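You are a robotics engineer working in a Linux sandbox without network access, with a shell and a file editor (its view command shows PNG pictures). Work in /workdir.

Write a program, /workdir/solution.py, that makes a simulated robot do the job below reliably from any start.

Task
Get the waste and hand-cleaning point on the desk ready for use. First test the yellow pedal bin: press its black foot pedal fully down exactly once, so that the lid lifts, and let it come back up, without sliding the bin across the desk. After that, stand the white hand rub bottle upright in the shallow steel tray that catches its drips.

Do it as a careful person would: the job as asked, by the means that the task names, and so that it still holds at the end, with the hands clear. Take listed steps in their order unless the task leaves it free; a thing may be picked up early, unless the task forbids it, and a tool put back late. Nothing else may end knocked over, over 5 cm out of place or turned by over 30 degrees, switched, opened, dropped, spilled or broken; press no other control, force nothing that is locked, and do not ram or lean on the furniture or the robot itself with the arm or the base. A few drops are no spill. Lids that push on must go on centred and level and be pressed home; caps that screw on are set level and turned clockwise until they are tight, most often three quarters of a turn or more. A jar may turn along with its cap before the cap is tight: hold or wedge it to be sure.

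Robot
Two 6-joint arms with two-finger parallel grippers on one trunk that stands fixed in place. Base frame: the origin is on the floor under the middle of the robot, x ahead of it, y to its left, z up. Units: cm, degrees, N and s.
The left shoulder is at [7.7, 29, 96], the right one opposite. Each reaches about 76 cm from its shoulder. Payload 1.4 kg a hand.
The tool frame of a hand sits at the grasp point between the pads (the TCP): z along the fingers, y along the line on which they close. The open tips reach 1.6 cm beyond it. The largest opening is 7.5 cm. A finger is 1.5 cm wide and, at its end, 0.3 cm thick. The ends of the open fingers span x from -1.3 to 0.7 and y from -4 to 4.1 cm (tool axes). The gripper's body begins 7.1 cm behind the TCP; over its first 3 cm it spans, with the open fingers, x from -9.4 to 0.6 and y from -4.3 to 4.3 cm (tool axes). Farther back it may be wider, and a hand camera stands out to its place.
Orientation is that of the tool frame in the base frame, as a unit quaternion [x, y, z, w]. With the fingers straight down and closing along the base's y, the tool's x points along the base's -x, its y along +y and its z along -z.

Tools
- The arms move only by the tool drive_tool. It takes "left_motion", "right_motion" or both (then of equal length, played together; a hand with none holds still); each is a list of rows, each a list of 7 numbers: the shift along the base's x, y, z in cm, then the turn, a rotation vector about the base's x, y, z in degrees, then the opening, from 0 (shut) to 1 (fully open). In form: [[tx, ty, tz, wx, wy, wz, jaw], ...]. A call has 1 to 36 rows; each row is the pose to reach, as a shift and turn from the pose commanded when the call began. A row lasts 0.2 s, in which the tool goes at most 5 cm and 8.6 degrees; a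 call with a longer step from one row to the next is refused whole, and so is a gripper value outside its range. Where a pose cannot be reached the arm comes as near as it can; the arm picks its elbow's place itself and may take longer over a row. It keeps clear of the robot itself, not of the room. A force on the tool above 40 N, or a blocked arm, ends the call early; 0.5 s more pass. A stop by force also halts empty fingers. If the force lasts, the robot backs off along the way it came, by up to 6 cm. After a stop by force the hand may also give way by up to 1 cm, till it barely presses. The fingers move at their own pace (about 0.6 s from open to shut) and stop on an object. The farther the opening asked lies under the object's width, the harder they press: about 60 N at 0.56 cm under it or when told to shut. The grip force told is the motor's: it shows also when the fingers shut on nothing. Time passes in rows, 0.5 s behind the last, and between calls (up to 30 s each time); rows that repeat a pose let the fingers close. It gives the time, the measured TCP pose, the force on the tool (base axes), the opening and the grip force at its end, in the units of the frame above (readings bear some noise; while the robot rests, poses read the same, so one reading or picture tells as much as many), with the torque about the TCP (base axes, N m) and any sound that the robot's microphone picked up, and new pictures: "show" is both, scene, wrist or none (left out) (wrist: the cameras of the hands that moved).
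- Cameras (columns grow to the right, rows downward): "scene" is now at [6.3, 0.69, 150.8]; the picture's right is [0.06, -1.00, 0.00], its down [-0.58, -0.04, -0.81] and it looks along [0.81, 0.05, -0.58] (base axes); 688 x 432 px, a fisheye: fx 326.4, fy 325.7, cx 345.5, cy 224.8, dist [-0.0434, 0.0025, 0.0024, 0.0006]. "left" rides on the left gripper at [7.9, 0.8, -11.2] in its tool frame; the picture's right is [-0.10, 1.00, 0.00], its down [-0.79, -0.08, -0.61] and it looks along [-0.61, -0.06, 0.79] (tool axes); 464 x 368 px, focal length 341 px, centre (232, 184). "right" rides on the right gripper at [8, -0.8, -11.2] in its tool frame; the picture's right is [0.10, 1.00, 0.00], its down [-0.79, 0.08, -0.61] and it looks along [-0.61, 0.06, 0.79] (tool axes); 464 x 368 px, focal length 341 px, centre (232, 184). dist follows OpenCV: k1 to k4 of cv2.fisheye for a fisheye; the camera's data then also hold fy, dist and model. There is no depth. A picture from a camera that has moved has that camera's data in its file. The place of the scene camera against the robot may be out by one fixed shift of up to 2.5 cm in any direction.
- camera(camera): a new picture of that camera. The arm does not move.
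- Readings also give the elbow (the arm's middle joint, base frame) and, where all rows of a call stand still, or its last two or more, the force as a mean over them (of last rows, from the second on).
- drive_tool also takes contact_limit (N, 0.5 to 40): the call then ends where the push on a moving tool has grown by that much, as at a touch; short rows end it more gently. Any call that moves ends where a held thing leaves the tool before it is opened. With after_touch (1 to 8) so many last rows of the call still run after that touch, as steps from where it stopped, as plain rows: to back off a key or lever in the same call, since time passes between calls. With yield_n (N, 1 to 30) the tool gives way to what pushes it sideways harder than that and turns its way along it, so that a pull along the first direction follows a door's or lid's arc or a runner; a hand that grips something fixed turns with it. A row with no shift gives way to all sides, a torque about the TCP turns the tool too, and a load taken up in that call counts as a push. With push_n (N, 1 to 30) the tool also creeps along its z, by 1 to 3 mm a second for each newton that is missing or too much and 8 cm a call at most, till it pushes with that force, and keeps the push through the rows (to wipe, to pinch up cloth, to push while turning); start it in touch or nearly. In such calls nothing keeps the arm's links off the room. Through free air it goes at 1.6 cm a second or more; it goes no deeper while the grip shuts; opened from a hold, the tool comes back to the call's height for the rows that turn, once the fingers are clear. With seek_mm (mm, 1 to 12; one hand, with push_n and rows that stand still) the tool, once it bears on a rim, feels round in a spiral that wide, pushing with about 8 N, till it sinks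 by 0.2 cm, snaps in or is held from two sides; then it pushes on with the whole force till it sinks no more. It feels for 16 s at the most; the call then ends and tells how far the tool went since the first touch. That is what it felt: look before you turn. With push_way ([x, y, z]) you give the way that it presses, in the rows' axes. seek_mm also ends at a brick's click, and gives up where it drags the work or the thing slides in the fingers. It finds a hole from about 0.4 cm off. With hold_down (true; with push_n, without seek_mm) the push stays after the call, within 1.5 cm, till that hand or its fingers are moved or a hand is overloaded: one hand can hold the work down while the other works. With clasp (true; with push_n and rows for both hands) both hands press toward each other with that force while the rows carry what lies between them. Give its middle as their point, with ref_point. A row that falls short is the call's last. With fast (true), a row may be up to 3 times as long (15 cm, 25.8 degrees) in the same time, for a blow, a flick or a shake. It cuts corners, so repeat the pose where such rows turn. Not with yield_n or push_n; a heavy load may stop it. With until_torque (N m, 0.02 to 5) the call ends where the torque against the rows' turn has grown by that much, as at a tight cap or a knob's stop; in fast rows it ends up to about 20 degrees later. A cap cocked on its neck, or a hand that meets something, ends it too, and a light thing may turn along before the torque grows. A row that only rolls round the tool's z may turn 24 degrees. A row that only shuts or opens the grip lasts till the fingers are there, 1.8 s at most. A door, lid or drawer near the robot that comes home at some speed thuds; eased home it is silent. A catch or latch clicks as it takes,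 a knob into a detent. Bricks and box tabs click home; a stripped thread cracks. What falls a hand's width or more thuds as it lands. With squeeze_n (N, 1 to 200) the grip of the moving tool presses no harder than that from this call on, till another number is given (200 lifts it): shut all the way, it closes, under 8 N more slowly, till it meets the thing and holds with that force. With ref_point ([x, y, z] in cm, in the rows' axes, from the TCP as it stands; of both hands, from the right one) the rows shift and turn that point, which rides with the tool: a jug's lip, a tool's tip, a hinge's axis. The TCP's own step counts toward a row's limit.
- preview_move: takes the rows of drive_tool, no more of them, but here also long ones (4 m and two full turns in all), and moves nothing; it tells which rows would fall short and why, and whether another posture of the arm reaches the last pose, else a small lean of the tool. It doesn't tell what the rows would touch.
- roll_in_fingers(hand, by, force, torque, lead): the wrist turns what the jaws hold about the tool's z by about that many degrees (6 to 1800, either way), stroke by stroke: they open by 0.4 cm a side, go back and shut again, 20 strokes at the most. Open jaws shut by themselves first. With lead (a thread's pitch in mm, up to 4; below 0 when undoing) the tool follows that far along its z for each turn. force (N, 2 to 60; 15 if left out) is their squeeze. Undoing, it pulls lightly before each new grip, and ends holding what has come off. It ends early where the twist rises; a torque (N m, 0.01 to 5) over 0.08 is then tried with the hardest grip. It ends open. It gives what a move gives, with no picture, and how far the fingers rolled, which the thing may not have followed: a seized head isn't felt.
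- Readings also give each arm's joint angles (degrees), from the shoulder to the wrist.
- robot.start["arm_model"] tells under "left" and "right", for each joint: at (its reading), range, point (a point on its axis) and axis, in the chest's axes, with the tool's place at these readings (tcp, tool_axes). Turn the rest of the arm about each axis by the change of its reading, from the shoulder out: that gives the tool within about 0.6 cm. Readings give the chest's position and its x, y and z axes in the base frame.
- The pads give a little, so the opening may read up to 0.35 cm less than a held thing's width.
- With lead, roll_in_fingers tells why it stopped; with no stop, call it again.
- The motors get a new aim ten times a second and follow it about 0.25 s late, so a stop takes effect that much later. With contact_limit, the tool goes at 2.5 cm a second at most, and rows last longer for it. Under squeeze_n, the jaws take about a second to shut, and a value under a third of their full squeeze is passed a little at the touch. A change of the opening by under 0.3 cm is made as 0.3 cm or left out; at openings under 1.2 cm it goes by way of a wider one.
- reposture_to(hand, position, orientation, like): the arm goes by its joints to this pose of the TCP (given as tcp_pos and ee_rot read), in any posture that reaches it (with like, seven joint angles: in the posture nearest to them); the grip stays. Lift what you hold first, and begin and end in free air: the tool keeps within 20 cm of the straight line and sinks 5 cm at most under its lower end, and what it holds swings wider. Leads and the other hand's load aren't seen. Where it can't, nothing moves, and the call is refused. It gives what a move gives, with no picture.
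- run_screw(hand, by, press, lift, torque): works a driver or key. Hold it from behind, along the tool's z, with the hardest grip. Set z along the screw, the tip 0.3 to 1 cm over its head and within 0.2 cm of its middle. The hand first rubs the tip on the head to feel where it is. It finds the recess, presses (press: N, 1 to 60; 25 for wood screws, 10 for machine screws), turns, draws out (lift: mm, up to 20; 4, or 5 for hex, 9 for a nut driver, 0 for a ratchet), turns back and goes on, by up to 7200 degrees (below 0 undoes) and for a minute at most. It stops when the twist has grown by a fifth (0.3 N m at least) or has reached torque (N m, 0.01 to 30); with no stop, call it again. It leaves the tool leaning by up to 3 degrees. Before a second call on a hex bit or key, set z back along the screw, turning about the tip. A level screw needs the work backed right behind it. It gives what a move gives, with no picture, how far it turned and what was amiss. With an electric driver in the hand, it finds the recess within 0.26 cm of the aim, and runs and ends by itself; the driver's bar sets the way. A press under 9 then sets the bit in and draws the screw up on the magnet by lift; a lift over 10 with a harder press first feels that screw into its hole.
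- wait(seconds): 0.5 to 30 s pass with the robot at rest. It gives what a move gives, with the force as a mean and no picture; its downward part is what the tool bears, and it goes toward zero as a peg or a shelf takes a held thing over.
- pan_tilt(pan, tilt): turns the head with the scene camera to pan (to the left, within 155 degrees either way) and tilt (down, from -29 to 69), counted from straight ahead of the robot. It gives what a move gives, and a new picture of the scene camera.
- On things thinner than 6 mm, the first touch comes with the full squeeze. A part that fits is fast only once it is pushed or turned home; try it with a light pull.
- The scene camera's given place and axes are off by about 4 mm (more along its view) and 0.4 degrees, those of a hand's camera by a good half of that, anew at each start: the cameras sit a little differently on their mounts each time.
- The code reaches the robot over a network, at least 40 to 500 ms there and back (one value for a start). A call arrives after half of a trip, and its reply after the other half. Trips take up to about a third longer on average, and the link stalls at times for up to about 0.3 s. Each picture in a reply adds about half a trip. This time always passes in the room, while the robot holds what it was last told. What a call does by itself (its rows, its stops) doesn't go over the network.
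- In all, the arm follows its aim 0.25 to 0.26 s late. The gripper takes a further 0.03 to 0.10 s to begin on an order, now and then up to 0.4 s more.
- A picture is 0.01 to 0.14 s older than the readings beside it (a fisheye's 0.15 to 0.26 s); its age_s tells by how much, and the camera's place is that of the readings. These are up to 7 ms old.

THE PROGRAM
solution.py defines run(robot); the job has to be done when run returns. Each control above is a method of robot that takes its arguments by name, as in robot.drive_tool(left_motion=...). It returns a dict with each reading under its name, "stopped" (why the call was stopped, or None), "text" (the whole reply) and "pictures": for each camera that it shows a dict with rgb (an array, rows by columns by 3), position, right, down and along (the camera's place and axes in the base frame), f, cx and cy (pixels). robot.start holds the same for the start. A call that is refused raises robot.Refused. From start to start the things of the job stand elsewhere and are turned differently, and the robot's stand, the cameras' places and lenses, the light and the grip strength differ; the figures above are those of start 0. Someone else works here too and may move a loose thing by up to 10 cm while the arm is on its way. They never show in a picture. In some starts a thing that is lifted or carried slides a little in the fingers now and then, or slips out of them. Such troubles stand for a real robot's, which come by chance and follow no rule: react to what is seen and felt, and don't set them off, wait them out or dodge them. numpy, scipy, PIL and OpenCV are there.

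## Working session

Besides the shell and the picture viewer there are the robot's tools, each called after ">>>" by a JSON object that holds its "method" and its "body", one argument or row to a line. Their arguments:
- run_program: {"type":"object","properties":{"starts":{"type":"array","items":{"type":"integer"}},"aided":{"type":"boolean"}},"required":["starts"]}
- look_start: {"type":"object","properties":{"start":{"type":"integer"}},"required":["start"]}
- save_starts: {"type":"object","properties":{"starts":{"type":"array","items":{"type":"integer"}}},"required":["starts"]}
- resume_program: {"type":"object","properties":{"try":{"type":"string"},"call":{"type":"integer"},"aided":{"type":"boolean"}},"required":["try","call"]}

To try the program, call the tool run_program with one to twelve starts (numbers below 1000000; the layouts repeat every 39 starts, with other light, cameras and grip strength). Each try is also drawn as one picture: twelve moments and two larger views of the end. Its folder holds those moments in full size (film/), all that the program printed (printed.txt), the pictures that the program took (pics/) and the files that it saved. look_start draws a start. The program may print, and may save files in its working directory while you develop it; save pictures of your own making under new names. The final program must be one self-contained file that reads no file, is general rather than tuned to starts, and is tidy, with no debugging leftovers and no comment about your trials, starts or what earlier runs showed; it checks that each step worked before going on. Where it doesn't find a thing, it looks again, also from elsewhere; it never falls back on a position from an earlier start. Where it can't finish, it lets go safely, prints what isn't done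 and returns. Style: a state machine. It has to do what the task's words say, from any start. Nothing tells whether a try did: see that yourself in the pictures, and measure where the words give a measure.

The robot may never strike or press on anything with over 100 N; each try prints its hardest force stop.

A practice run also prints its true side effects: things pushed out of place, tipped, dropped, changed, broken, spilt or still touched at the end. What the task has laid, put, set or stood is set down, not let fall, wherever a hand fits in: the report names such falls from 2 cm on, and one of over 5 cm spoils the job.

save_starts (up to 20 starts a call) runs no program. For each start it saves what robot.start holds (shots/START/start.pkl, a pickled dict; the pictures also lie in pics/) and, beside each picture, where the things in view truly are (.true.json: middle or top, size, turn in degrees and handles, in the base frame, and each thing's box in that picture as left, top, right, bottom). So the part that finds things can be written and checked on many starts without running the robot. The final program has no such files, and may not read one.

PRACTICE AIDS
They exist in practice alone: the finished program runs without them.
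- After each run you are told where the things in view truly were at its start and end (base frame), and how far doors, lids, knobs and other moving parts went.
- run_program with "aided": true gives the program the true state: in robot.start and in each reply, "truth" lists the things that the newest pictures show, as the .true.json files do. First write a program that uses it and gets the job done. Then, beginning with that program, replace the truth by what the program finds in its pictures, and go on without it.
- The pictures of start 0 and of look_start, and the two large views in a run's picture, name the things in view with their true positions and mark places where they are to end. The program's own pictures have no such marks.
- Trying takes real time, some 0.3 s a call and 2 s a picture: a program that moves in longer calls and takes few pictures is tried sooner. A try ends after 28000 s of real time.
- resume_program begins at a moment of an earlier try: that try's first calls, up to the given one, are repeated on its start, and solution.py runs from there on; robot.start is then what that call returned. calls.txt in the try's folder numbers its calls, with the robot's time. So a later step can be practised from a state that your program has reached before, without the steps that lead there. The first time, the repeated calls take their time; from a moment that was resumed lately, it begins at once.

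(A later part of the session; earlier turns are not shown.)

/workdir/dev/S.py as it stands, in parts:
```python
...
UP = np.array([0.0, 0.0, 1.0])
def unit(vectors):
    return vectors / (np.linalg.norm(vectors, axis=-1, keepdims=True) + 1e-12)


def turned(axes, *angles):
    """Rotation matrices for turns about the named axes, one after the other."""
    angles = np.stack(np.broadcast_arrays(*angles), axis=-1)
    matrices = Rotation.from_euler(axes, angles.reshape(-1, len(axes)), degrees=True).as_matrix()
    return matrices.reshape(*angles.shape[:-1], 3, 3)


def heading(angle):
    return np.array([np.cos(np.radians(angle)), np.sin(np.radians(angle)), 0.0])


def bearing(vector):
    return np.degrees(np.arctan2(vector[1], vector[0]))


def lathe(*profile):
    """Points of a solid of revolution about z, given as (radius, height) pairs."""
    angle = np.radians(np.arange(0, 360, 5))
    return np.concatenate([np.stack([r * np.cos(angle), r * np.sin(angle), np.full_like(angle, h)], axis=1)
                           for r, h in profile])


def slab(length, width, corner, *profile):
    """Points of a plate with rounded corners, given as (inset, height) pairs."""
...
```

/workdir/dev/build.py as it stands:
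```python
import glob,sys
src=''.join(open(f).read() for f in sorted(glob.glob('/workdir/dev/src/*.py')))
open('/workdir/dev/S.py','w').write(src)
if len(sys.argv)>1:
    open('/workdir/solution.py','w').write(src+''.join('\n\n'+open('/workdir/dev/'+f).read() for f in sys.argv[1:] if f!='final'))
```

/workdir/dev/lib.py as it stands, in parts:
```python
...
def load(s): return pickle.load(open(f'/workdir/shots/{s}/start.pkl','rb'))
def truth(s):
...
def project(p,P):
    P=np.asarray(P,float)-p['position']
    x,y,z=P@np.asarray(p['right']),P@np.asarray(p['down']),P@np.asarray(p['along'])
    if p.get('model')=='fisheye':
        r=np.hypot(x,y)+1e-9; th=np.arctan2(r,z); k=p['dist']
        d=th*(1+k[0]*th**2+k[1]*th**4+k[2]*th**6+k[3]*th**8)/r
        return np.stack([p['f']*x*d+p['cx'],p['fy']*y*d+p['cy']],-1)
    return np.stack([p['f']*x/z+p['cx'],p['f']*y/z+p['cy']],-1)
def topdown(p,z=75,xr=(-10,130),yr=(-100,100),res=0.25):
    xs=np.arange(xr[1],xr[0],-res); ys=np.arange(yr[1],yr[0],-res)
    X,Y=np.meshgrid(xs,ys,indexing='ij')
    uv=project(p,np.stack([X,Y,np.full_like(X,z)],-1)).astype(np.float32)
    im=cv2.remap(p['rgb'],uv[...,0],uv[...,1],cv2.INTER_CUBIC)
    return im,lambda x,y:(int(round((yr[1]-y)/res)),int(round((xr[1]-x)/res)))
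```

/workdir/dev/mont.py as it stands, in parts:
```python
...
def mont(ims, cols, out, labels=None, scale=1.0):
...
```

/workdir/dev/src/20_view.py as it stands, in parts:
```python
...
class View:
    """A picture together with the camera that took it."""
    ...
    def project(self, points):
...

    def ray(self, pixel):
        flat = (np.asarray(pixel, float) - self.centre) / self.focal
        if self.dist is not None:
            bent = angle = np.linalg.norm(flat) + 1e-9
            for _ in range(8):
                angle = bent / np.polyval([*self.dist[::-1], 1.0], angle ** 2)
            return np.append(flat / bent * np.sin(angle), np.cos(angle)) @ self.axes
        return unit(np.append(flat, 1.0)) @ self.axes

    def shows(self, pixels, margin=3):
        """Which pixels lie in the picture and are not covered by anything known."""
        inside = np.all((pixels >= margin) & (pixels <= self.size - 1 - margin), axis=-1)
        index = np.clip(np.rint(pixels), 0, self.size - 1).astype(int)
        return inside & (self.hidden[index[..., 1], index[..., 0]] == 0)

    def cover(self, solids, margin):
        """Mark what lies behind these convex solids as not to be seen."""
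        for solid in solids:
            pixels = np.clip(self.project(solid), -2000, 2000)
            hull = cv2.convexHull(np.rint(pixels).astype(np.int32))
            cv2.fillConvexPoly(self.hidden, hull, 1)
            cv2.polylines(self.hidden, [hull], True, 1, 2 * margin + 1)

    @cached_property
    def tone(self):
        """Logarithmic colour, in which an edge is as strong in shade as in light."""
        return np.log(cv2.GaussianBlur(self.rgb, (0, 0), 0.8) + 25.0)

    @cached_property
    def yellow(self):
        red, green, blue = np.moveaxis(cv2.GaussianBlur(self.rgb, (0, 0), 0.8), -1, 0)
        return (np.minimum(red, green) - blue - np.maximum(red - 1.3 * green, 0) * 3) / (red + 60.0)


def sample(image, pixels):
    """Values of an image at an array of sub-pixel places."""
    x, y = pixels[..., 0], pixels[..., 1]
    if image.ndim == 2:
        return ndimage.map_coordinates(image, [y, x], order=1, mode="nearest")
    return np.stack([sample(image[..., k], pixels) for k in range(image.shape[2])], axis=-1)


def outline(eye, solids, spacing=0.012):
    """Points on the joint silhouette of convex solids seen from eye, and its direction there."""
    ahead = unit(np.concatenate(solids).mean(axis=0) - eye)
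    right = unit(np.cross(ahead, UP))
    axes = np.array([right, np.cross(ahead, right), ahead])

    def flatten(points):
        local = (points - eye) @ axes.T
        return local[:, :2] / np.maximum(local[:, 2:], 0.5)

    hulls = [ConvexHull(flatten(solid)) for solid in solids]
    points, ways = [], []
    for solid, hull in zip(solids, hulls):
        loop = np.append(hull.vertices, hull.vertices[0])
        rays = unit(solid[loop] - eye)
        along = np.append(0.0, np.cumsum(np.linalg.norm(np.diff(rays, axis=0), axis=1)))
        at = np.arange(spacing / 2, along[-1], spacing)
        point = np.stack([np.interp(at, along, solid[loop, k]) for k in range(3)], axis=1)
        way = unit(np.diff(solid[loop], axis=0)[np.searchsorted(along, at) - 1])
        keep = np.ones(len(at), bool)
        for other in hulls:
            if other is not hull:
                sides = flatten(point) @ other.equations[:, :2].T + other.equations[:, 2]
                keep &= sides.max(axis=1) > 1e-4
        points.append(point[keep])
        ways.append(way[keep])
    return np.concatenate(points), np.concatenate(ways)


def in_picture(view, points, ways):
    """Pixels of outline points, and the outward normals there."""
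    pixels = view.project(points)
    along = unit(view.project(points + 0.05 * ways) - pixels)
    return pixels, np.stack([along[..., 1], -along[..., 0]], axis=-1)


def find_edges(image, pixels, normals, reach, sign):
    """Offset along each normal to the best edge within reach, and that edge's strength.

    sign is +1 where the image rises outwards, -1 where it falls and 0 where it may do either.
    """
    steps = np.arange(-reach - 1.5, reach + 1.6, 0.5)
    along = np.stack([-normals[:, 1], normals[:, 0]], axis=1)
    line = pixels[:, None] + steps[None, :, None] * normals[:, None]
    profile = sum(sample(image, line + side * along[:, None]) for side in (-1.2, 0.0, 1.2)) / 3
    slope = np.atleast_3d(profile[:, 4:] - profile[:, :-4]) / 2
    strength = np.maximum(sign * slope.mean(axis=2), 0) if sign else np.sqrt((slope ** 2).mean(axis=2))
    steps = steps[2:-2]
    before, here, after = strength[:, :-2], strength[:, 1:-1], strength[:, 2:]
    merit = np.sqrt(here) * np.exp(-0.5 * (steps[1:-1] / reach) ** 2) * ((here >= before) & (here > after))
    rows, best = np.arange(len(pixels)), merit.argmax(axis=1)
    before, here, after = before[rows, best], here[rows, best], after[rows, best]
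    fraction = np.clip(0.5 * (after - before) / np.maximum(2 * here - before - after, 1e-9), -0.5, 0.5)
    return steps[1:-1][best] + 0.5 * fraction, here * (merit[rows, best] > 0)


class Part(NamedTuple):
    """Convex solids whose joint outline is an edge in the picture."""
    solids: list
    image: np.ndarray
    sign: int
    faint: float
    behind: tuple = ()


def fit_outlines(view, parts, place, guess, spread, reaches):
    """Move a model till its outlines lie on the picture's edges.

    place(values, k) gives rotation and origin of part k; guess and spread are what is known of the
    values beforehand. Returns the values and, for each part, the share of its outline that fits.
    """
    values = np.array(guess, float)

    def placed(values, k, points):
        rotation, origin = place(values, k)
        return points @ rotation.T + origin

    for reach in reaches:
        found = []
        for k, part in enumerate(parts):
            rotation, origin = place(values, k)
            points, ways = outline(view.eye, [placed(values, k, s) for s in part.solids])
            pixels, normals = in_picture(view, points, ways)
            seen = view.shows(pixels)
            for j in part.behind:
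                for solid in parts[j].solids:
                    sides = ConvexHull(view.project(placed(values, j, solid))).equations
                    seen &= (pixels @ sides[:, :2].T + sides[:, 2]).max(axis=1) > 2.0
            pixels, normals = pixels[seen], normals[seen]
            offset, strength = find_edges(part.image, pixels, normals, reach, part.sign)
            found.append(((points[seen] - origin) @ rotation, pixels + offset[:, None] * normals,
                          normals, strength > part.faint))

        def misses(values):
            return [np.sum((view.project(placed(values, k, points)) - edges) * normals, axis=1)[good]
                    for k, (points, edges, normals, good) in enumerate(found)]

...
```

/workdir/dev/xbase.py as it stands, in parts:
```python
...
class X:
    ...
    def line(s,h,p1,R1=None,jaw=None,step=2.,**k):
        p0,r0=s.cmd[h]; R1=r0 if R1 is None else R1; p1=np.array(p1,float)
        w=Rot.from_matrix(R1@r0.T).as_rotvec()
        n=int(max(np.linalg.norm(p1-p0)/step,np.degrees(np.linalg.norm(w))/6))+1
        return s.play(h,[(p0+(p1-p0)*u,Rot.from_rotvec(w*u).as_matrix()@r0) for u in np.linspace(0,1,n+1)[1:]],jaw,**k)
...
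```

View /workdir/view/z.png

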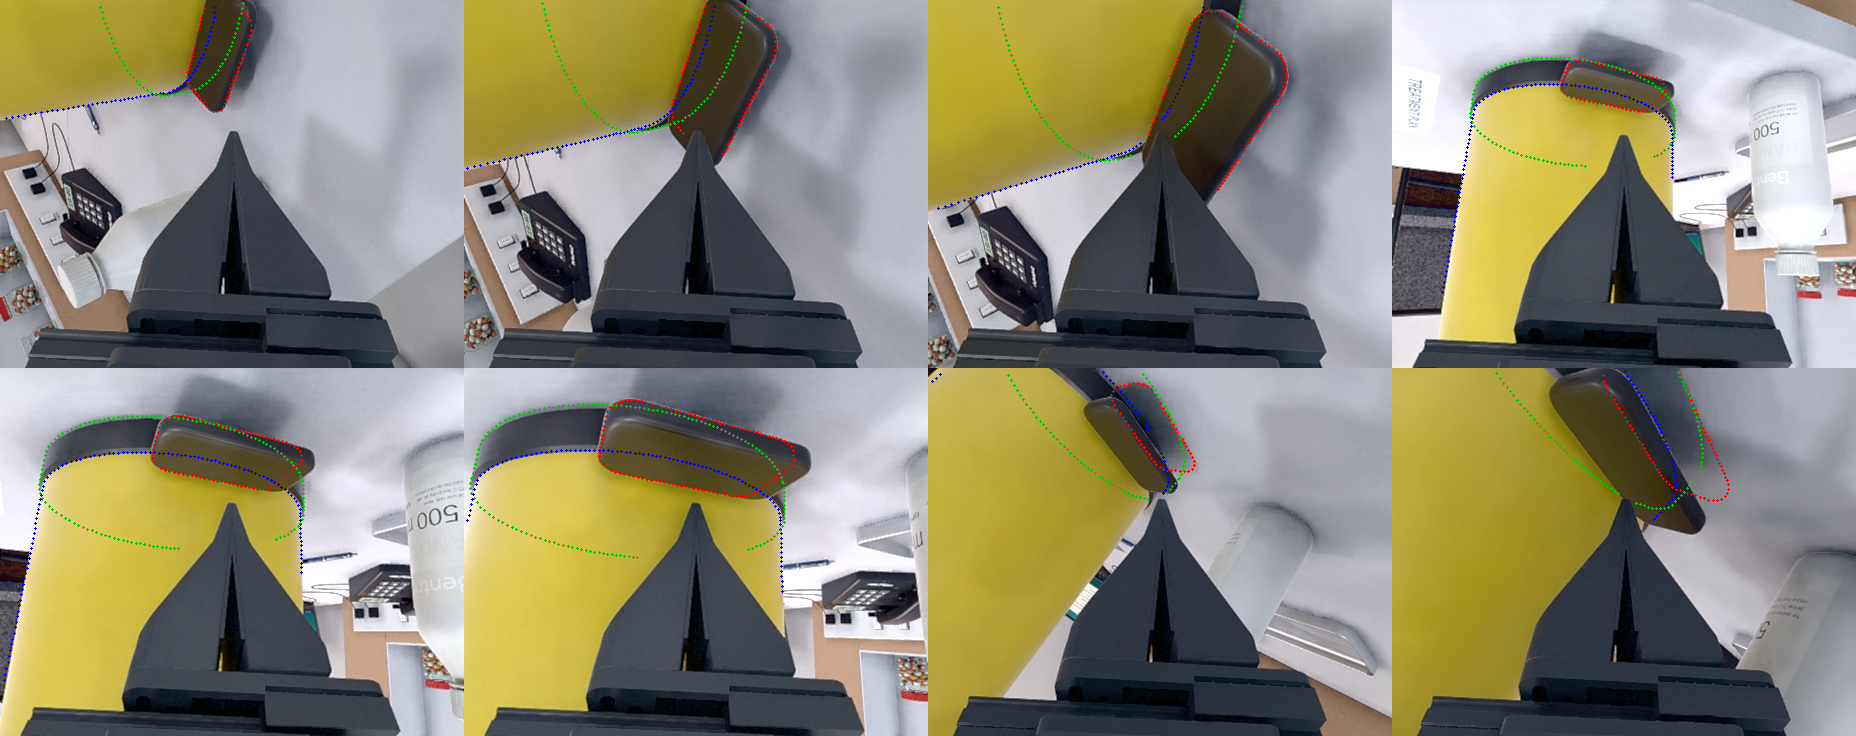

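```bash
cd /workdir/dev; python3 - <<'E'
s=open('src/20_view.py').read()
i=s.index('class Part(NamedTuple)')
s=s[:i]+'''class Part(NamedTuple):
    """Convex solids whose joint outline shows as an edge in a picture."""
    solids: list
    image: np.ndarray   # the form of the picture in which the edge shows best
    sign: int           # +1: the image rises outwards, -1: it falls, 0: either
    faint: float        # the weakest slope that counts as an edge
    behind: tuple = ()  # the parts that may hide this one


class Fit:
    """Lays the outlines of a model on the edges of a picture.

    place(values, k) gives rotation and origin of part k. guess and spread are what is known
    of the values beforehand. shares tells for each part how much of its outline fits.
    """

    def __init__(self, view, parts, place, guess, spread):
        self.view, self.parts, self.place = view, parts, place
        self.guess, self.spread = np.array(guess, float), np.array(spread, float)
        self.values = self.guess.copy()
        self.shares = np.zeros(len(parts))

    def placed(self, values, k, points):
        rotation, origin = self.place(values, k)
        return points @ rotation.T + origin

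    def trace(self, k):
        """Part k's outline, where other parts leave it free: own points, pixels and normals."""
        view, (rotation, origin) = self.view, self.place(self.values, k)
        points, ways = outline(view.eye, [self.placed(self.values, k, s) for s in self.parts[k].solids])
        pixels, normals = in_picture(view, points, ways)
        free = (points - view.eye) @ view.axes[2] > 1.0
        for j in self.parts[k].behind:
            for solid in self.parts[j].solids:
                free &= ~view.before(self.placed(self.values, j, solid), points)
        return (points[free] - origin) @ rotation, pixels[free], normals[free]

    def search(self, spans, draws=600):
        """Draw values ever closer round the best so far, judged by the contrast across the outlines."""
        random = np.random.default_rng(0)
        root = np.diag(1.3 * self.spread)
        for span in spans:
            values = self.values + random.standard_normal((draws, len(self.values))) @ root.T
            merit = -0.004 * np.sum(((values - self.guess) / self.spread) ** 2, axis=1)
            for k, part in enumerate(self.parts):
                points, pixels, normals = self.trace(k)
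                seen = self.view.shows(pixels)
                if seen.sum() < 5:
                    continue
                stride = 1 + seen.sum() // 70
                points, normals = points[seen][::stride], normals[seen][::stride]
                pixels = self.view.project(np.stack([self.placed(v, k, points) for v in values]))
                slope = sample(part.image, pixels + span * normals) - sample(part.image, pixels - span * normals)
                strength = edge_strength(np.atleast_3d(slope), part.sign)
                merit += np.mean(np.tanh(strength / (25 * part.faint)) * self.view.shows(pixels), axis=1)
            best = values[np.argsort(-merit)[:draws // 20]]
            self.values = best.mean(axis=0)
            root = np.linalg.cholesky(1.3 * np.cov(best.T) + 0.1 * root @ root.T)
        return self

    def refine(self, reaches):
        """Pull the outlines onto the nearest edges, looking ever less far for them."""
        for reach in reaches:
            found = []
            for k, part in enumerate(self.parts):
                points, pixels, normals = self.trace(k)
                seen = self.view.shows(pixels)
                offset, strength = find_edges(part.image, pixels[seen], normals[seen], reach, part.sign)
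                found.append((points[seen], pixels[seen] + offset[:, None] * normals[seen],
                              normals[seen], strength > part.faint))
            soft = max(0.5, reach / 4)
            for _ in range(4):
                miss = np.concatenate(self.misses(self.values, found))
                slopes = np.stack([(np.concatenate(self.misses(self.values + step, found)) - miss) / 1e-3
                                   for step in 1e-3 * np.diag(self.spread)], axis=1)
                weight = 0.25 / (soft ** 2 + miss ** 2)
                self.values = self.values - self.spread * np.linalg.solve(
                    (slopes.T * weight) @ slopes + np.eye(len(self.values)),
                    slopes.T @ (weight * miss) + (self.values - self.guess) / self.spread)
        self.found = found
        self.shares = np.array([np.sum(np.abs(miss) < 1.2) / max(len(item[0]), 15)
                                for miss, item in zip(self.misses(self.values, found), found)])
        return self

    def misses(self, values, found):
        return [np.sum((self.view.project(self.placed(values, k, points)) - edges) * normals, axis=1)[good]
                for k, (points, edges, normals, good) in enumerate(found)]


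'''
s=s.replace('''def find_edges(image, pixels, normals, reach, sign):
    """Offset along each normal to the best edge within reach, and that edge's strength.

    sign is +1 where the image rises outwards, -1 where it falls and 0 where it may do either.
    """''','''def edge_strength(slope, sign):
    return sign * slope.mean(axis=-1) if sign else np.sqrt((slope ** 2).mean(axis=-1))


def find_edges(image, pixels, normals, reach, sign):
    """Offset along each normal to the best edge within reach, and that edge's strength."""''')
s=s.replace("    strength = np.maximum(sign * slope.mean(axis=2), 0) if sign else np.sqrt((slope ** 2).mean(axis=2))\n","    strength = np.maximum(edge_strength(slope, sign), 0.0)\n")
s=s.replace('''    def cover(self''','''    def before(self, solid, points):
        """Which points lie on lines of sight that pass through this convex solid, or just by it."""
        flatten = flattener(self.eye, solid.mean(axis=0))
        sides = ConvexHull(flatten(solid)).equations
        return (flatten(points) @ sides[:, :2].T + sides[:, 2]).max(axis=1) < 0.006

    def cover(self''')
a=s.index('def outline(eye'); b=s.index('    hulls = [')
s=s[:a]+'''def flattener(eye, target):
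    """The projection of an ideal camera at eye that looks at target."""
    ahead = unit(target - eye)
    right = unit(np.cross(ahead, UP))
    axes = np.array([right, np.cross(ahead, right), ahead])

    def flatten(points):
        local = (points - eye) @ axes.T
        return local[:, :2] / np.maximum(local[:, 2:], 0.5)
    return flatten


def outline(eye, solids, spacing=0.012):
    """Points on the joint silhouette of convex solids seen from eye, and its direction there."""
    flatten = flattener(eye, np.concatenate(solids).mean(axis=0))
'''+s[b:]
open('src/20_view.py','w').write(s)
E
python3 build.py; cat > vis.py <<'E'
from S import *
import pickle; from mont import mont
from scipy.optimize import least_squares
np.set_printoptions(precision=2,suppress=True,linewidth=200)
def draw(f,z=1,crop=None,gam=.7):
    v=f.view
    im=cv2.resize(v.rgb.astype(np.uint8)[...,::-1],None,fx=z,fy=z,interpolation=cv2.INTER_CUBIC); im=(255*(im/255.)**gam).astype(np.uint8); A=[]
    for k in range(len(f.parts)):
        _,uv,_=f.trace(k); A.append(uv)
        for u in uv[v.shows(uv)]: cv2.circle(im,(int(round((u[0]+.5)*z-.5)),int(round((u[1]+.5)*z-.5))),1,[(0,0,255),(255,0,0),(0,200,0)][k%3],-1)
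    if crop:
        c=(np.concatenate(A).mean(0)*z).astype(int); im=cv2.getRectSubPix(im,(crop[0],crop[1]),(float(c[0]),float(c[1])))
    return im
def hull_dist(f,vals,k,solids,edges):
    v=f.view; S=[f.placed(vals,k,s) for s in solids]; fl=flattener(v.eye,np.concatenate(S).mean(0))
    E=fl(edges); d=[]
    for s in S:
        e=ConvexHull(fl(s)).equations; d.append((E@e[:,:2].T+e[:,2]).max(1))
    return np.min(d,0)*v.focal[0]
def solve_shape(fits,solids_of,s0,sig):
    """joint LS over shape and poses, with the edges that the fits found"""
    Es=[[f.view.eye+100*np.array([f.view.ray(e) for e in it[1][it[3]]]).reshape(-1,3) for it in f.found] for f in fits]
    ns=len(s0); nv=[len(f.values) for f in fits]; off=np.cumsum([ns]+nv)
    def res(x,split=False):
        S=solids_of(x[:ns]); out=[(x[:ns]-s0)/sig]
        for i,f in enumerate(fits):
            val=x[off[i]:off[i+1]]
            out.append(np.concatenate([hull_dist(f,val,k,S[k],Es[i][k]) for k in range(len(S))]+[(val-f.guess)/f.spread]))
        return out if split else np.concatenate(out)
    x0=np.r_[s0,np.concatenate([f.values for f in fits])]
    parts=res(x0,True); sp=np.zeros((sum(map(len,parts)),len(x0)),bool); sp[:,:ns]=1; r=ns
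    for i in range(len(fits)): sp[r:r+len(parts[i+1]),off[i]:off[i+1]]=1; r+=len(parts[i+1])
    o=least_squares(lambda x:res(x-100),x0+100,jac_sparsity=sp,loss='cauchy',f_scale=.7,diff_step=1e-4,max_nfev=25,x_scale='jac')
    x=o.x-100
    for i,f in enumerate(fits): f.values=x[off[i]:off[i+1]]
    return x[:ns]
E
cat > t3.py <<'E'
from vis import *
data=[]
for run in('007_start0','007_start17','009_start0','009_start17'):
    L=pickle.load(open(f'../runs/{run}/log.pkl','rb'))
    P=[t for t in L[0][1]['truth'] if 'pedal' in t['name']][0]
    a=bearing(np.array(P['pivot'])-P['centre']); c=np.array(P['centre'])+15*heading(a); c[2]=75
    for t,r in L:
        if t in('far','mid','hover') and 'right' in r['pictures']: data.append((run+t,r,c,a))
def solids(s):
    rw,hr,w,front,depth,cor,th,rt,bev=s
    ped=slab(depth,w,cor,(bev,4.4-th),(bev*.3,4.4-th+bev*.3),(0,4.4-th+bev),(0,4.4-bev),(bev*.3,4.4-bev*.3),(bev,4.4))+[-front+depth/2,0,0]
    return [[ped],[lathe((rw,hr),(rt,33))],[lathe((12.5,0),(12.5,hr))]]
def parts(v,s):
    S=solids(s)
    return [Part(S[0],v.tone,1,0.02),Part(S[1],v.yellow,-1,0.01,(0,)),Part(S[2],v.tone,1,0.03,(0,1))]
def fit(d,s):
    n,r,c,a=d; v=View(r['pictures']['right']); tcp=np.array(r['right_tcp_pos'])
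    cv2.fillConvexPoly(v.hidden,np.array([[232,122],[110,262],[0,320],[0,368],[464,368],[464,320],[345,262]]),1)
    Z=turned('Z',a)
    def place(x,k):
        R=cv2.Rodrigues(np.radians(x[3:]))[0]
        return R@Z,tcp+R@(c-tcp)+x[:3]
    return Fit(v,parts(v,s),place,np.zeros(6),[1,1,1,4,4,4.]).search((16,12,8,5,3)).refine((8,4,2))
if __name__=='__main__':
    import time
    s=np.array([12.2,2.6,9,17.5,5.0,1.2,1.0,12.2,.3]); t=time.time()
    fits=[fit(d,s) for d in data]; print(time.time()-t)
    for it in range(3):
        good=[f for f in fits if f.shares[0]>.5 and f.shares[1]>.4]
        s=solve_shape(good,solids,s,np.array([.3,.5,.5,.5,.5,.5,.3,.3,.1])); print(len(good),s)
        for f in fits: f.parts=parts(f.view,s); f.refine((6,3,2))
    for d,f in zip(data,fits): print(d[0],f.values,f.shares)
    mont([draw(f) for f in fits[1:9]],4,'../view/z.png')
E
python3 t3.py
```

```text
2.127894163131714
8 [12.23  2.63  9.05 17.52  4.98  1.12  1.   12.17  0.3 ]
8 [12.23  2.65  9.07 17.53  4.97  1.1   1.   12.17  0.3 ]
8 [12.24  2.66  9.08 17.54  4.96  1.09  1.   12.18  0.29]
007_start0far [ 0.06  0.36  1.21  3.61 -1.08 -1.13] [0.91 0.95 0.27]
007_start0mid [-0.09  0.02  1.38  2.88 -0.71 -1.85] [0.87 0.86 0.4 ]
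007_start0hover [-0.19 -0.71  1.12  4.9  -2.95 -0.29] [1.   0.84 0.33]
007_start17far [ 0.03 -0.03  0.38 -0.19 -0.87 -0.1 ] [0.95 0.82 0.32]
007_start17mid [-0.2   0.13  0.33 -0.29 -1.2   0.05] [0.9  0.83 0.67]
007_start17hover [-0.23  0.59  0.32 -1.12 -0.95 -0.93] [0.88 0.9  0.67]
009_start0far [-0.07  1.46 -1.14  3.19  0.29 -2.36] [0.69 0.13 0.07]
009_start0hover [ 0.74  0.42  1.07  3.84 -3.74 -1.62] [0.84 0.13 0.  ]
009_start17far [-0.48  0.13 -0.58 -0.18 -4.17 -0.26] [0.63 0.62 0.82]
009_start17hover [-0.21  0.61  0.3  -1.29 -0.85 -0.97] [0.89 0.89 0.67]
```

View /workdir/view/z.png

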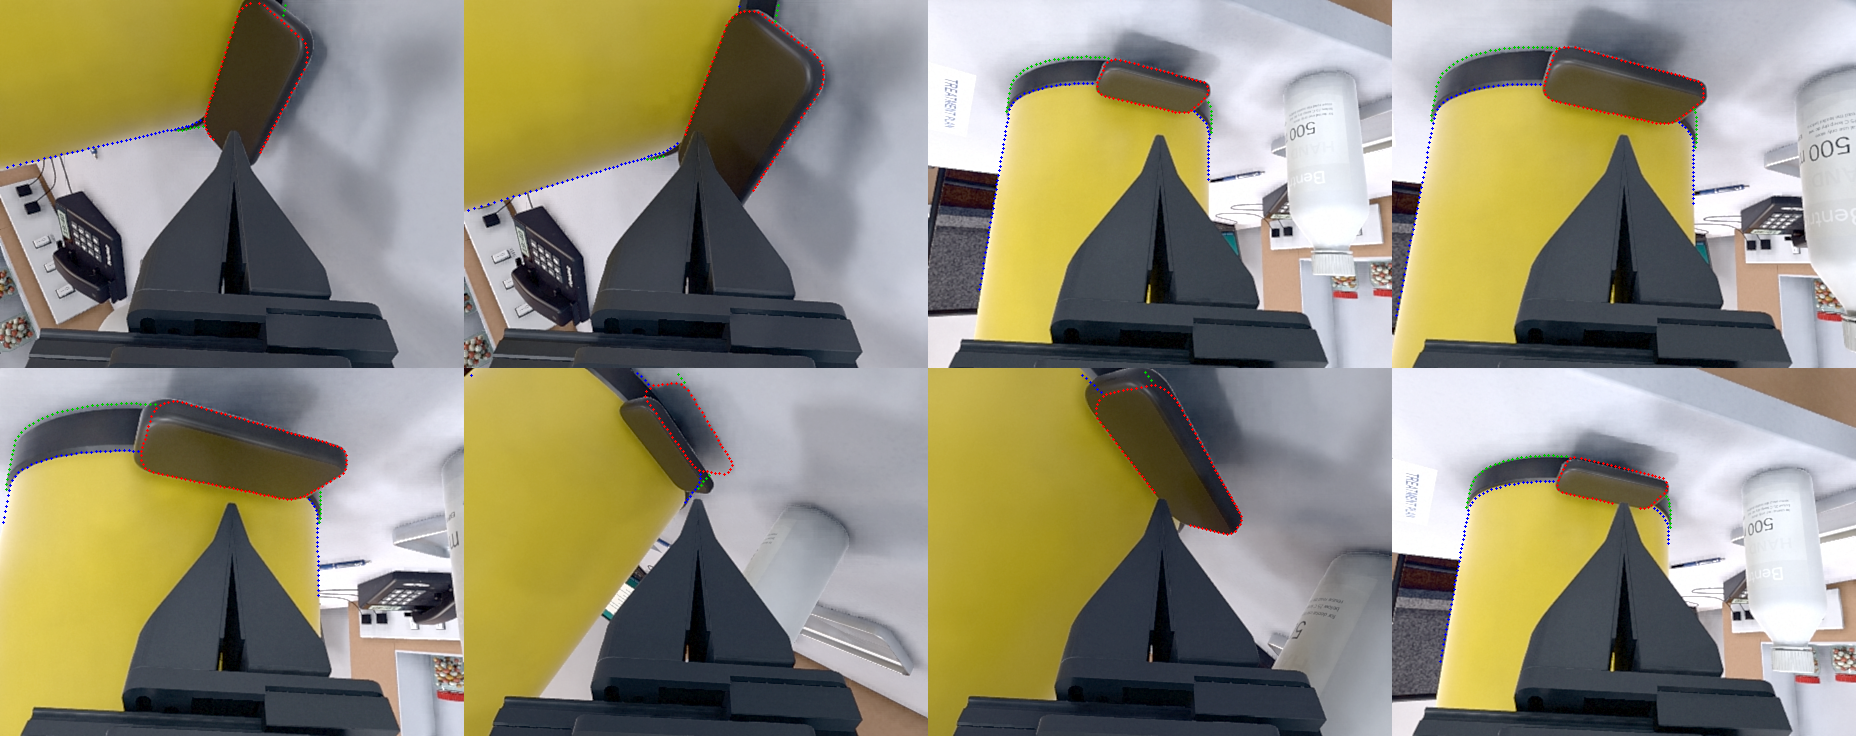

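```bash
cd /workdir/dev; python3 - <<'E'
s=open('src/20_view.py').read()
a=s.index('    def search(self'); b=s.index('    def refine(self')
s=s[:a]+'''    def search(self, merit, rounds=7, draws=300):
        """Draw values ever closer round those that merit(array of values) likes best."""
        random = np.random.default_rng(0)
        root = np.diag(1.3 * self.spread)
        for _ in range(rounds):
            values = self.values + random.standard_normal((draws, len(self.values))) @ root.T
            score = merit(values) - 0.002 * np.sum(((values - self.guess) / self.spread) ** 2, axis=1)
            best = values[np.argsort(-score)[:draws // 10]]
            self.values = best.mean(axis=0)
            root = np.linalg.cholesky(1.3 * np.cov(best.T) + 0.1 * root @ root.T)
        return self

'''+s[b:]
a=s.index('    def ray(self'); b=s.index('    def shows(self')
s=s[:a]+'''    def rays(self, pixels):
        flat = (np.asarray(pixels, float) - self.centre) / self.focal
        bent = np.linalg.norm(flat, axis=-1, keepdims=True) + 1e-9
        angle = np.arctan(bent)
        if self.dist is not None:
            for _ in range(8):
                angle = bent / np.polyval([*self.dist[::-1], 1.0], angle ** 2)
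        return np.concatenate([flat / bent * np.sin(angle), np.cos(angle)], axis=-1) @ self.axes

'''+s[b:]
a=s.index('    @cached_property\n    def tone'); b=s.index('def sample(')
s=s[:a]+'''    @cached_property
    def smooth(self):
        return cv2.GaussianBlur(self.rgb, (0, 0), 0.8)

    @cached_property
    def tone(self):
        """Logarithmic colour, in which an edge is as strong in shade as in light."""
        return np.log(self.smooth + 25.0)

    @cached_property
    def is_yellow(self):
        red, green, blue = np.moveaxis(self.smooth, -1, 0)
        return (green - blue > 0.45 * green + 12) & (green > 0.74 * red) & (green < 1.2 * red)

    @cached_property
    def yellow(self):
        """How yellow each pixel is: 0 for grey, about 1 for the bin."""
        red, green, blue = np.moveaxis(self.smooth, -1, 0)
        amount = np.minimum(red, green) - blue - 3 * np.maximum(red - 1.35 * green, 0)
        return np.maximum(amount, 0) / (np.median(amount[self.is_yellow]) if self.is_yellow.any() else 255)

    @cached_property
    def dark(self):
        """How dark each pixel is beside the bin's yellow, from 0 to 1."""
        level = np.median(self.smooth[self.is_yellow, 0]) if self.is_yellow.any() else 160
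        return np.clip((0.55 - self.smooth.max(axis=2) / level) / 0.25, 0, 1)


'''+s[b:]
open('src/20_view.py','w').write(s)
s=open('vis.py').read()
s=s.replace("np.array([f.view.ray(e) for e in it[1][it[3]]]).reshape(-1,3)","f.view.rays(it[1][it[3]])")
a=s.index("    def res(x,split")
s=s[:a]+'''    def res(f,i,S,val): return np.concatenate([hull_dist(f,val,k,S[k],Es[i][k]) for k in range(len(S))])
    s=np.array(s0,float)
    for it in range(6):
        S=solids_of(s); SD=[solids_of(s+.02*d) for d in np.diag(sig)]
        H=np.eye(off[-1]); g=np.zeros(off[-1]); g[:ns]=(s-s0)/sig
        for i,f in enumerate(fits):
            r=res(f,i,S,f.values); idx=np.r_[:ns,off[i]:off[i+1]]
            J=np.array([res(f,i,Sd,f.values)-r for Sd in SD]+[res(f,i,S,f.values+.02*d)-r for d in np.diag(f.spread)]).T/.02
            w=.5/(1+r**2); H[np.ix_(idx,idx)]+=(J.T*w)@J; g[idx]+=J.T@(w*r); g[off[i]:off[i+1]]+=(f.values-f.guess)/f.spread
        d=-np.linalg.solve(H,g); s+=d[:ns]*sig
        for i,f in enumerate(fits): f.values=f.values+d[off[i]:off[i+1]]*f.spread
    return s
'''
open('vis.py','w').write(s)
s=open('t3.py').read()
s=s.replace("    return Fit(v,parts(v,s),place,np.zeros(6),[1,1,1,4,4,4.]).search((16,12,8,5,3)).refine((8,4,2))",
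"""    pix=np.mgrid[3:464:7,3:368:7].reshape(2,-1).T; pix=pix[v.shows(pix)]; rays=v.rays(pix)
    Y=np.clip(4*(sample(v.yellow,pix)-.45),-1,1); D=2*sample(v.dark,pix)-1
    def merit(vals):
        out=[]
        for x in vals:
            R,o=place(x,0); e=(v.eye-o)@R; d=rays@R
            a=d[:,0]**2+d[:,1]**2; b=d[:,:2]@e[:2]; disc=b*b-a*(e[:2]@e[:2]-12.3**2)
            z=np.where((disc>0)&(b<0),e[2]+d[:,2]*(-b-np.sqrt(np.abs(disc)))/a,-1)
            t=(np.array([[-17.4,-4.7,3.4],[-12.6,4.7,4.4]])[:,None]-e)/d
            ped=t.min(0).max(1)<t.max(0).min(1)
            dark=ped|((z>0)&(z<2.6)); out.append(D[dark].sum()+Y[~dark&(z>0)&(z<34)].sum())
        return np.array(out)/500
    return Fit(v,parts(v,s),place,np.zeros(6),[1,1,1,4,4,4.]).search(merit).refine((8,4,2))""").replace("2.6,9,17.5","2.6,9.6,17.5")
open('t3.py','w').write(s)
E
python3 build.py; python3 t3.py
```

```text
5.695525169372559
8 [12.29  2.52  9.31 17.75  4.87  1.05  1.09 12.31  0.38]
9 [12.3   2.5   9.35 17.77  4.9   1.08  1.14 12.43  0.45]
9 [12.3   2.5   9.39 17.75  4.92  1.09  1.17 12.47  0.48]
007_start0far [ 0.09 -0.29  1.3   4.25 -1.48 -0.27] [1.  1.  0.2]
007_start0mid [-0.06 -0.68  1.5   4.07 -1.39 -0.44] [1.   1.   0.47]
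007_start0hover [-0.1  -0.71  1.56  4.34 -2.   -0.45] [0.94 0.93 0.33]
007_start17far [ 0.3   0.32  0.34 -1.04 -1.29 -0.33] [1.   1.   0.94]
007_start17mid [ 0.04  0.37  0.38 -1.02 -1.4  -0.24] [0.99 1.   0.93]
007_start17hover [-0.08  0.4   0.4  -0.96 -1.53 -0.25] [0.99 1.   0.98]
009_start0far [ 0.09  0.17  1.14  3.81 -1.36 -0.24] [1.   0.87 0.53]
009_start0hover [ 0.59 -0.48  1.47  4.32 -2.24 -0.74] [0.98 0.13 0.  ]
009_start17far [ 0.25  0.31  0.39 -1.09 -1.24 -0.21] [0.85 1.   0.98]
009_start17hover [-0.07  0.41  0.38 -1.08 -1.48 -0.22] [0.99 1.   0.89]
```

View /workdir/view/z.png

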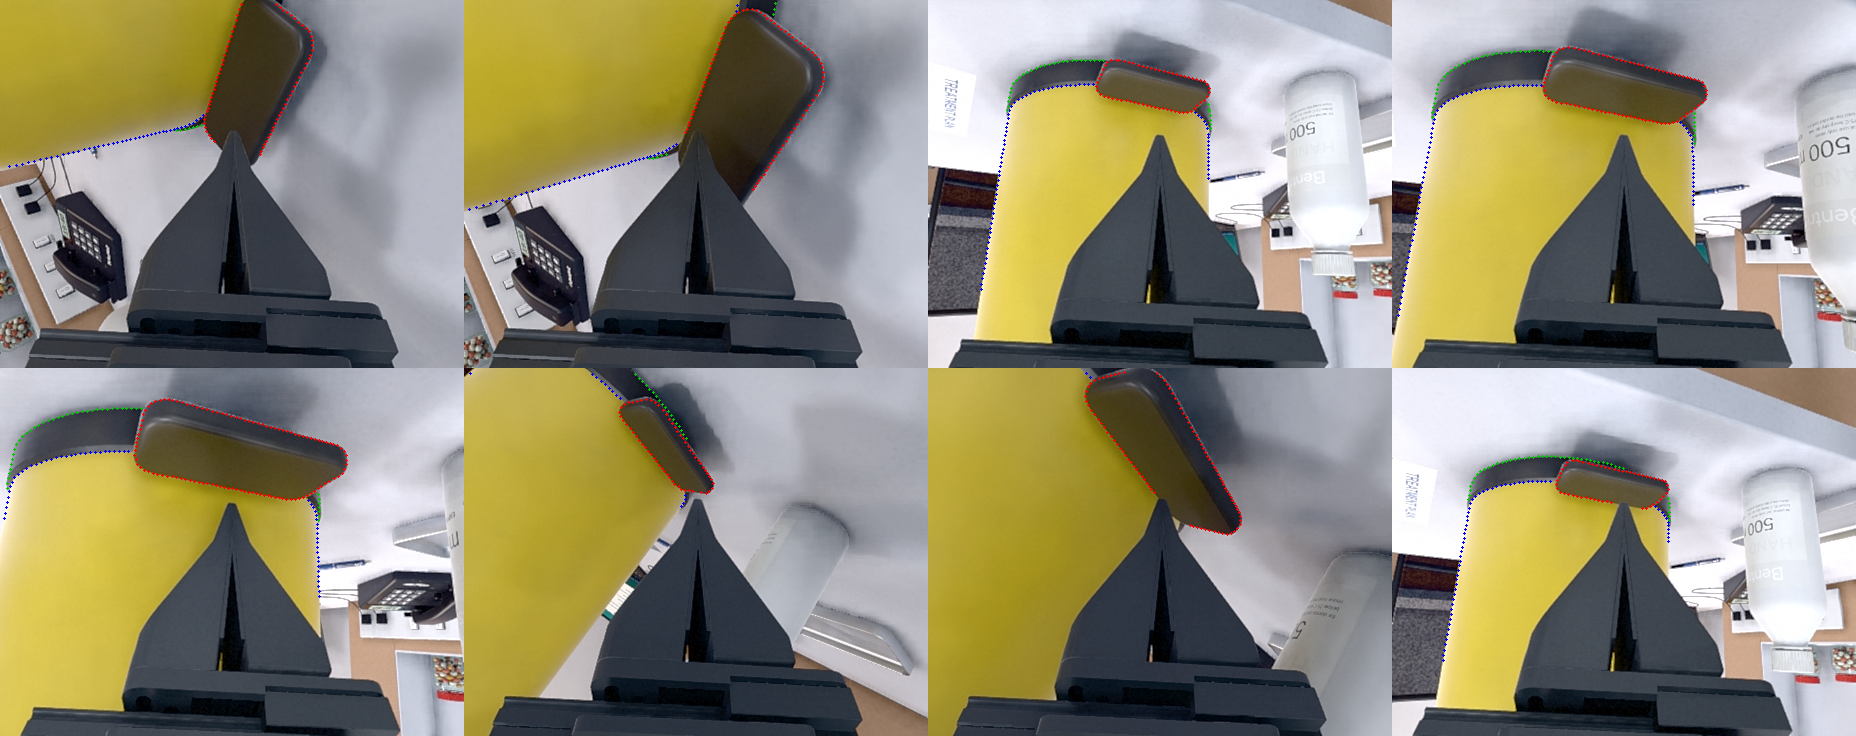

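```bash
cd /workdir
cd dev; python3 - <<'E'
s=open('src/20_view.py').read()
s=s.replace('''def sample(image''','''def grain(image, faint, blur):
    """Direction of the edges in an image as complex numbers of doubled angle, at most 1 long."""
    slope = np.atleast_3d(cv2.Sobel(image, cv2.CV_32F, 1, 0) + 1j * cv2.Sobel(image, cv2.CV_32F, 0, 1)) / 8
    field = (slope ** 2).mean(axis=2) / ((np.abs(slope) ** 2).mean(axis=2) + faint ** 2)
    return ndimage.gaussian_filter(field, blur).astype(np.complex64)


def slide(view, field, pixels, normals, reach, step):
    """The shift in the picture at which an outline runs best along the edges, and how well."""
    seen = view.shows(pixels, margin=-reach / 2) | view.shows(pixels + [reach / 2, 0]) | view.shows(pixels - [reach / 2, 0])
    if seen.sum() < 10:
        return np.zeros(2), 0.0
    stride = 1 + seen.sum() // 120
    pixels, normals = pixels[seen][::stride], normals[seen][::stride]
    shifts = np.mgrid[-reach:reach + 1:step, -reach:reach + 1:step].reshape(2, -1).T
    x, y = np.moveaxis(np.clip(np.rint(pixels).astype(int) + shifts[:, None], 0, view.size - 1), -1, 0)
    free = (view.hidden[y, x] == 0) & (x > 0) & (y > 0) & (x < view.size[0] - 1) & (y < view.size[1] - 1)
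    match = (field[y, x] * (normals[:, 0] - 1j * normals[:, 1]) ** 2).real
    score = np.sum(match * free, axis=1) / np.maximum(free.sum(axis=1), 0.8 * len(pixels))
    return shifts[score.argmax()], score.max()


def sample(image''')
open('src/20_view.py','w').write(s)
E
python3 build.py; cat > t4.py <<'E'
from vis import *
data=[]
for run in('007_start0','007_start17'):
    L=pickle.load(open(f'../runs/{run}/log.pkl','rb'))
    B=[t for t in L[0][1]['truth'] if 'bottle' in t['name']][0]
    for t,r in L:
        if t[0]=='b' and 'left' in r['pictures']: data.append((run+t,r,np.array(B['centre'])-[0,0,9.5]))
def solids(s):
    bv,h1,r2,h2,r3,h3,rn,hn,rc,hc,cb=s
    return [[lathe((3.4-bv,0),(3.4-.3*bv,.3*bv),(3.4,bv),(3.4,h1),(r2,h2),(r3,h3),(rn,hn)),lathe((rn,hn-.1),(rn,hc)),lathe((rc,hc),(rc,19-cb),(rc-cb,19))]]
def fit(d,s):
    n,r,c=d; v=View(r['pictures']['left']); cap=c+[0,0,18]
    for poly in([[140,135],[158,160],[155,368],[0,368],[0,275]],[[318,120],[305,160],[320,368],[464,368],[464,245]],[[230,288],[464,270],[464,368],[230,368]]): cv2.fillConvexPoly(v.hidden,np.array(poly),1)
    def place(x,k):
        R=cv2.Rodrigues(np.radians([x[3],x[4],0.]))[0]
        return R,cap+x[:3]-18*R[:,2]
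    f=Fit(v,[Part(solids(s)[0],v.tone,0,0.006)],place,np.zeros(5),[1,1,1,4,4.])
    field=grain(v.tone,.01,2.); best=(0,); ray=unit(cap-v.eye); flat=unit(ray*[1,1,0]); depth=(cap-v.eye)@v.axes[2]
    for dz,roll in product((-1.4,-.7,0,.7,1.4),(-5,-2.5,0,2.5,5)):
        f.values=np.r_[dz*ray,roll*flat[:2]]; _,pix,nor=f.trace(0)
        sh,sc=slide(v,field,pix,nor,45,3)
        if sc>best[0]: best=(sc,f.values+np.r_[sh@v.axes[:2]*(depth+dz)/v.focal[0],0,0])
    f.values=best[1]; print(n,round(best[0],2),end='; ')
    return f.refine((8,5,3,2))
s=np.array([.6,12.6,3.3,13.3,3.0,13.9,1.45,16.4,1.72,16.9,.15])
fits=[fit(d,s) for d in data]; print()
for it in range(4):
    s=solve_shape(fits,solids,s,np.array([.2,.5,.1,.5,.1,.5,.1,.3,.05,.3,.05])); print(s)
    for f in fits: f.parts=[f.parts[0]._replace(solids=solids(s)[0])]; f.refine((5,3,2))
for d,f in zip(data,fits): print(d[0],f.values,f.shares)
mont([draw(f)[:260,70:400] for f in fits],4,'../view/z.png',scale=1.2)
E
python3 t4.py
```

```text
007_start0b16 0.65; 007_start0b9 0.74; 007_start0b4 0.78; 007_start0b0 0.76; 007_start17b16 0.65; 007_start17b9 0.73; 007_start17b4 0.71; 007_start17b0 0.73; 
[ 0.68 12.57  3.32 13.45  3.04 14.03  1.5  16.45  1.77 16.96  0.14]
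[ 0.79 12.81  3.34 13.46  3.05 14.07  1.49 16.52  1.77 16.96  0.14]
[ 0.88 13.01  3.33 13.48  3.07 14.04  1.48 16.53  1.77 16.98  0.13]
[ 0.94 13.06  3.32 13.52  3.08 14.03  1.48 16.54  1.77 16.97  0.13]
007_start0b16 [-1.03  0.26 -0.33 -0.07 -1.87] [0.9]
007_start0b9 [-0.2   0.21 -0.19  1.24  0.35] [0.97]
007_start0b4 [ 0.16  0.19 -0.18  1.23 -0.13] [0.99]
007_start0b0 [ 0.45  0.21 -0.11  1.51  0.15] [0.96]
007_start17b16 [-0.43  0.61 -1.66  1.81 -1.05] [0.89]
007_start17b9 [ 0.04  0.71 -1.4   1.56 -1.  ] [0.94]
007_start17b4 [ 0.5   0.64 -1.36  4.58  2.  ] [0.93]
007_start17b0 [ 0.02  1.06 -1.18  2.92  1.04] [0.78]
```

View /workdir/view/z.png

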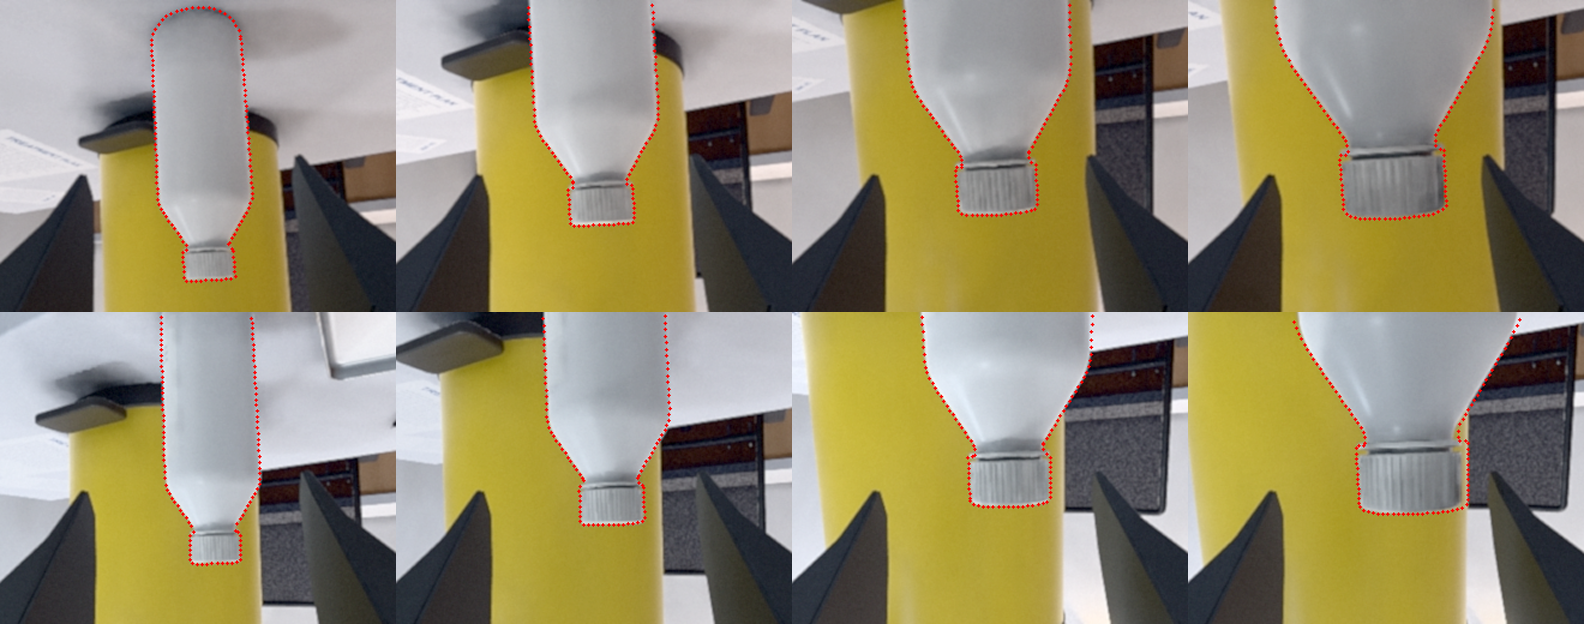

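```bash
cd /workdir
cd dev; cat > t5.py <<'E'
from vis import *
import lib
def solids(s):
    rl,h0,h1,r2,h2,r3,h3,h4=s
    ped=slab(4.95,9.4,1.1,(.45,3.25),(0,3.7),(0,3.95),(.45,4.4))+[-15.28,0,0]
    return [[ped],[lathe((12.3,2.5),(12.3,34)),lathe((rl,h0),(rl,h1),(r2,h2),(r3,h3),(4,h4))],[lathe((12.5,0),(12.5,2.5))]]
def parts(v,s):
    S=solids(s)
    return [Part(S[0],v.tone,1,0.03),Part(S[1],v.yellow,-1,0.04,(0,)),Part(S[2],v.tone,1,0.05,(0,1))]
s=np.array([12.6,35,35.6,11.5,36.6,8,37.7,38.3]); fits=[]; ids=[]
for st in range(39):
    d=lib.load(st); P=lib.truth(st)['pedal']; v=View(d['pictures']['scene'])
    a=bearing(np.array(P['pivot'])-P['centre']); c=np.array(P['centre'])+15*heading(a); c[2]=75
    def place(x,k,a=a,c=c): return turned('Z',a+x[3]),c-x[:3]
    f=Fit(v,parts(v,s),place,np.zeros(4),[2,2,2,1.]).refine((14,10,7,4,2))
    if f.shares[1]>.6 and f.shares[0]>.6 and len(f.found[1][0])>80: fits.append(f); ids.append(st)
for it in range(3):
    s=solve_shape(fits,solids,s,np.array([.2,.3,.3,.3,.3,.3,.3,.3])); print(s)
    for f in fits: f.parts=parts(f.view,s); f.refine((3,2))
for st,f in zip(ids,fits): print(st,f.values[:3].round(1),end=' ')
print(np.mean([f.shares for f in fits],0))
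pickle.dump({st:f.values[:3] for st,f in zip(ids,fits)},open('shifts.pkl','wb'))
ims=[draw(f,2,(330,400)) for f in fits[:5]]
import lib
for st in (2,3,10,19,32):
    if st in ids:
        p=dict(lib.load(st)['pictures']['scene']); p['position']=p['position']+fits[ids.index(st)].values[:3]
        im,g=lib.topdown(p,z=89.3,xr=(-25,30),yr=(-50,50),res=.25); im=im[...,::-1].copy()
        for x in(-10,0,10,20): cv2.line(im,g(x,50),g(x,-50),(0,200,0),1)
        for y in(-40,0,40): cv2.line(im,g(-25,y),g(30,y),(0,200,0),1)
        ims.append(im[:,:])
mont(ims,5,'../view/z.png',scale=.9)
E
python3 t5.py
```

```text
[12.74 35.55 36.18 11.17 37.77  8.   37.7  38.3 ]
[12.77 35.8  36.29 11.04 37.96  8.   37.69 38.29]
[12.78 35.89 36.32 11.   38.    8.   37.69 38.29]
0 [-2.3  1.6  0.1] 1 [-0.3  0.7  0.6] 3 [-0.5 -0.2  0.2] 4 [-1.6 -0.1  0.4] 5 [-0.1  0.3  0.9] 6 [-1.3  0.  -0.4] 8 [-0.6  0.2 -0.1] 9 [-2.1  0.6 -0.6] 10 [-1.5  0.5 -0.4] 11 [-0.9  1.1  1.1] 12 [-1.  -0.2  0.5] 14 [-2.3  0.9 -0.2] 15 [-1.1 -0.4  0.3] 16 [-1.3 -0.   0.3] 17 [-2.8  0.1  0.9] 18 [-0.7  1.5 -0.1] 19 [-0.6  1.4  0. ] 20 [-0.9  1.5 -0.4] 21 [-2.   0.6 -0.1] 22 [-1.5  1.1  0.4] 23 [-1.8 -0.9  0.5] 24 [-1.5  0.9 -0.1] 26 [-0.6 -0.8  0.8] 27 [-0.8  1.2  0.3] 28 [-0.7  1.  -0.6] 29 [-1.   0.9  0.5] 31 [-1.4  0.1  0.1] 34 [-0.6  1.3  0.3] 35 [-1.7  0.3  0.9] 36 [-1.5 -1.   0.4] 37 [-0.7  1.1  0.4] 38 [-0.   0.3 -0.1] [0.91 0.92 0.85]
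```

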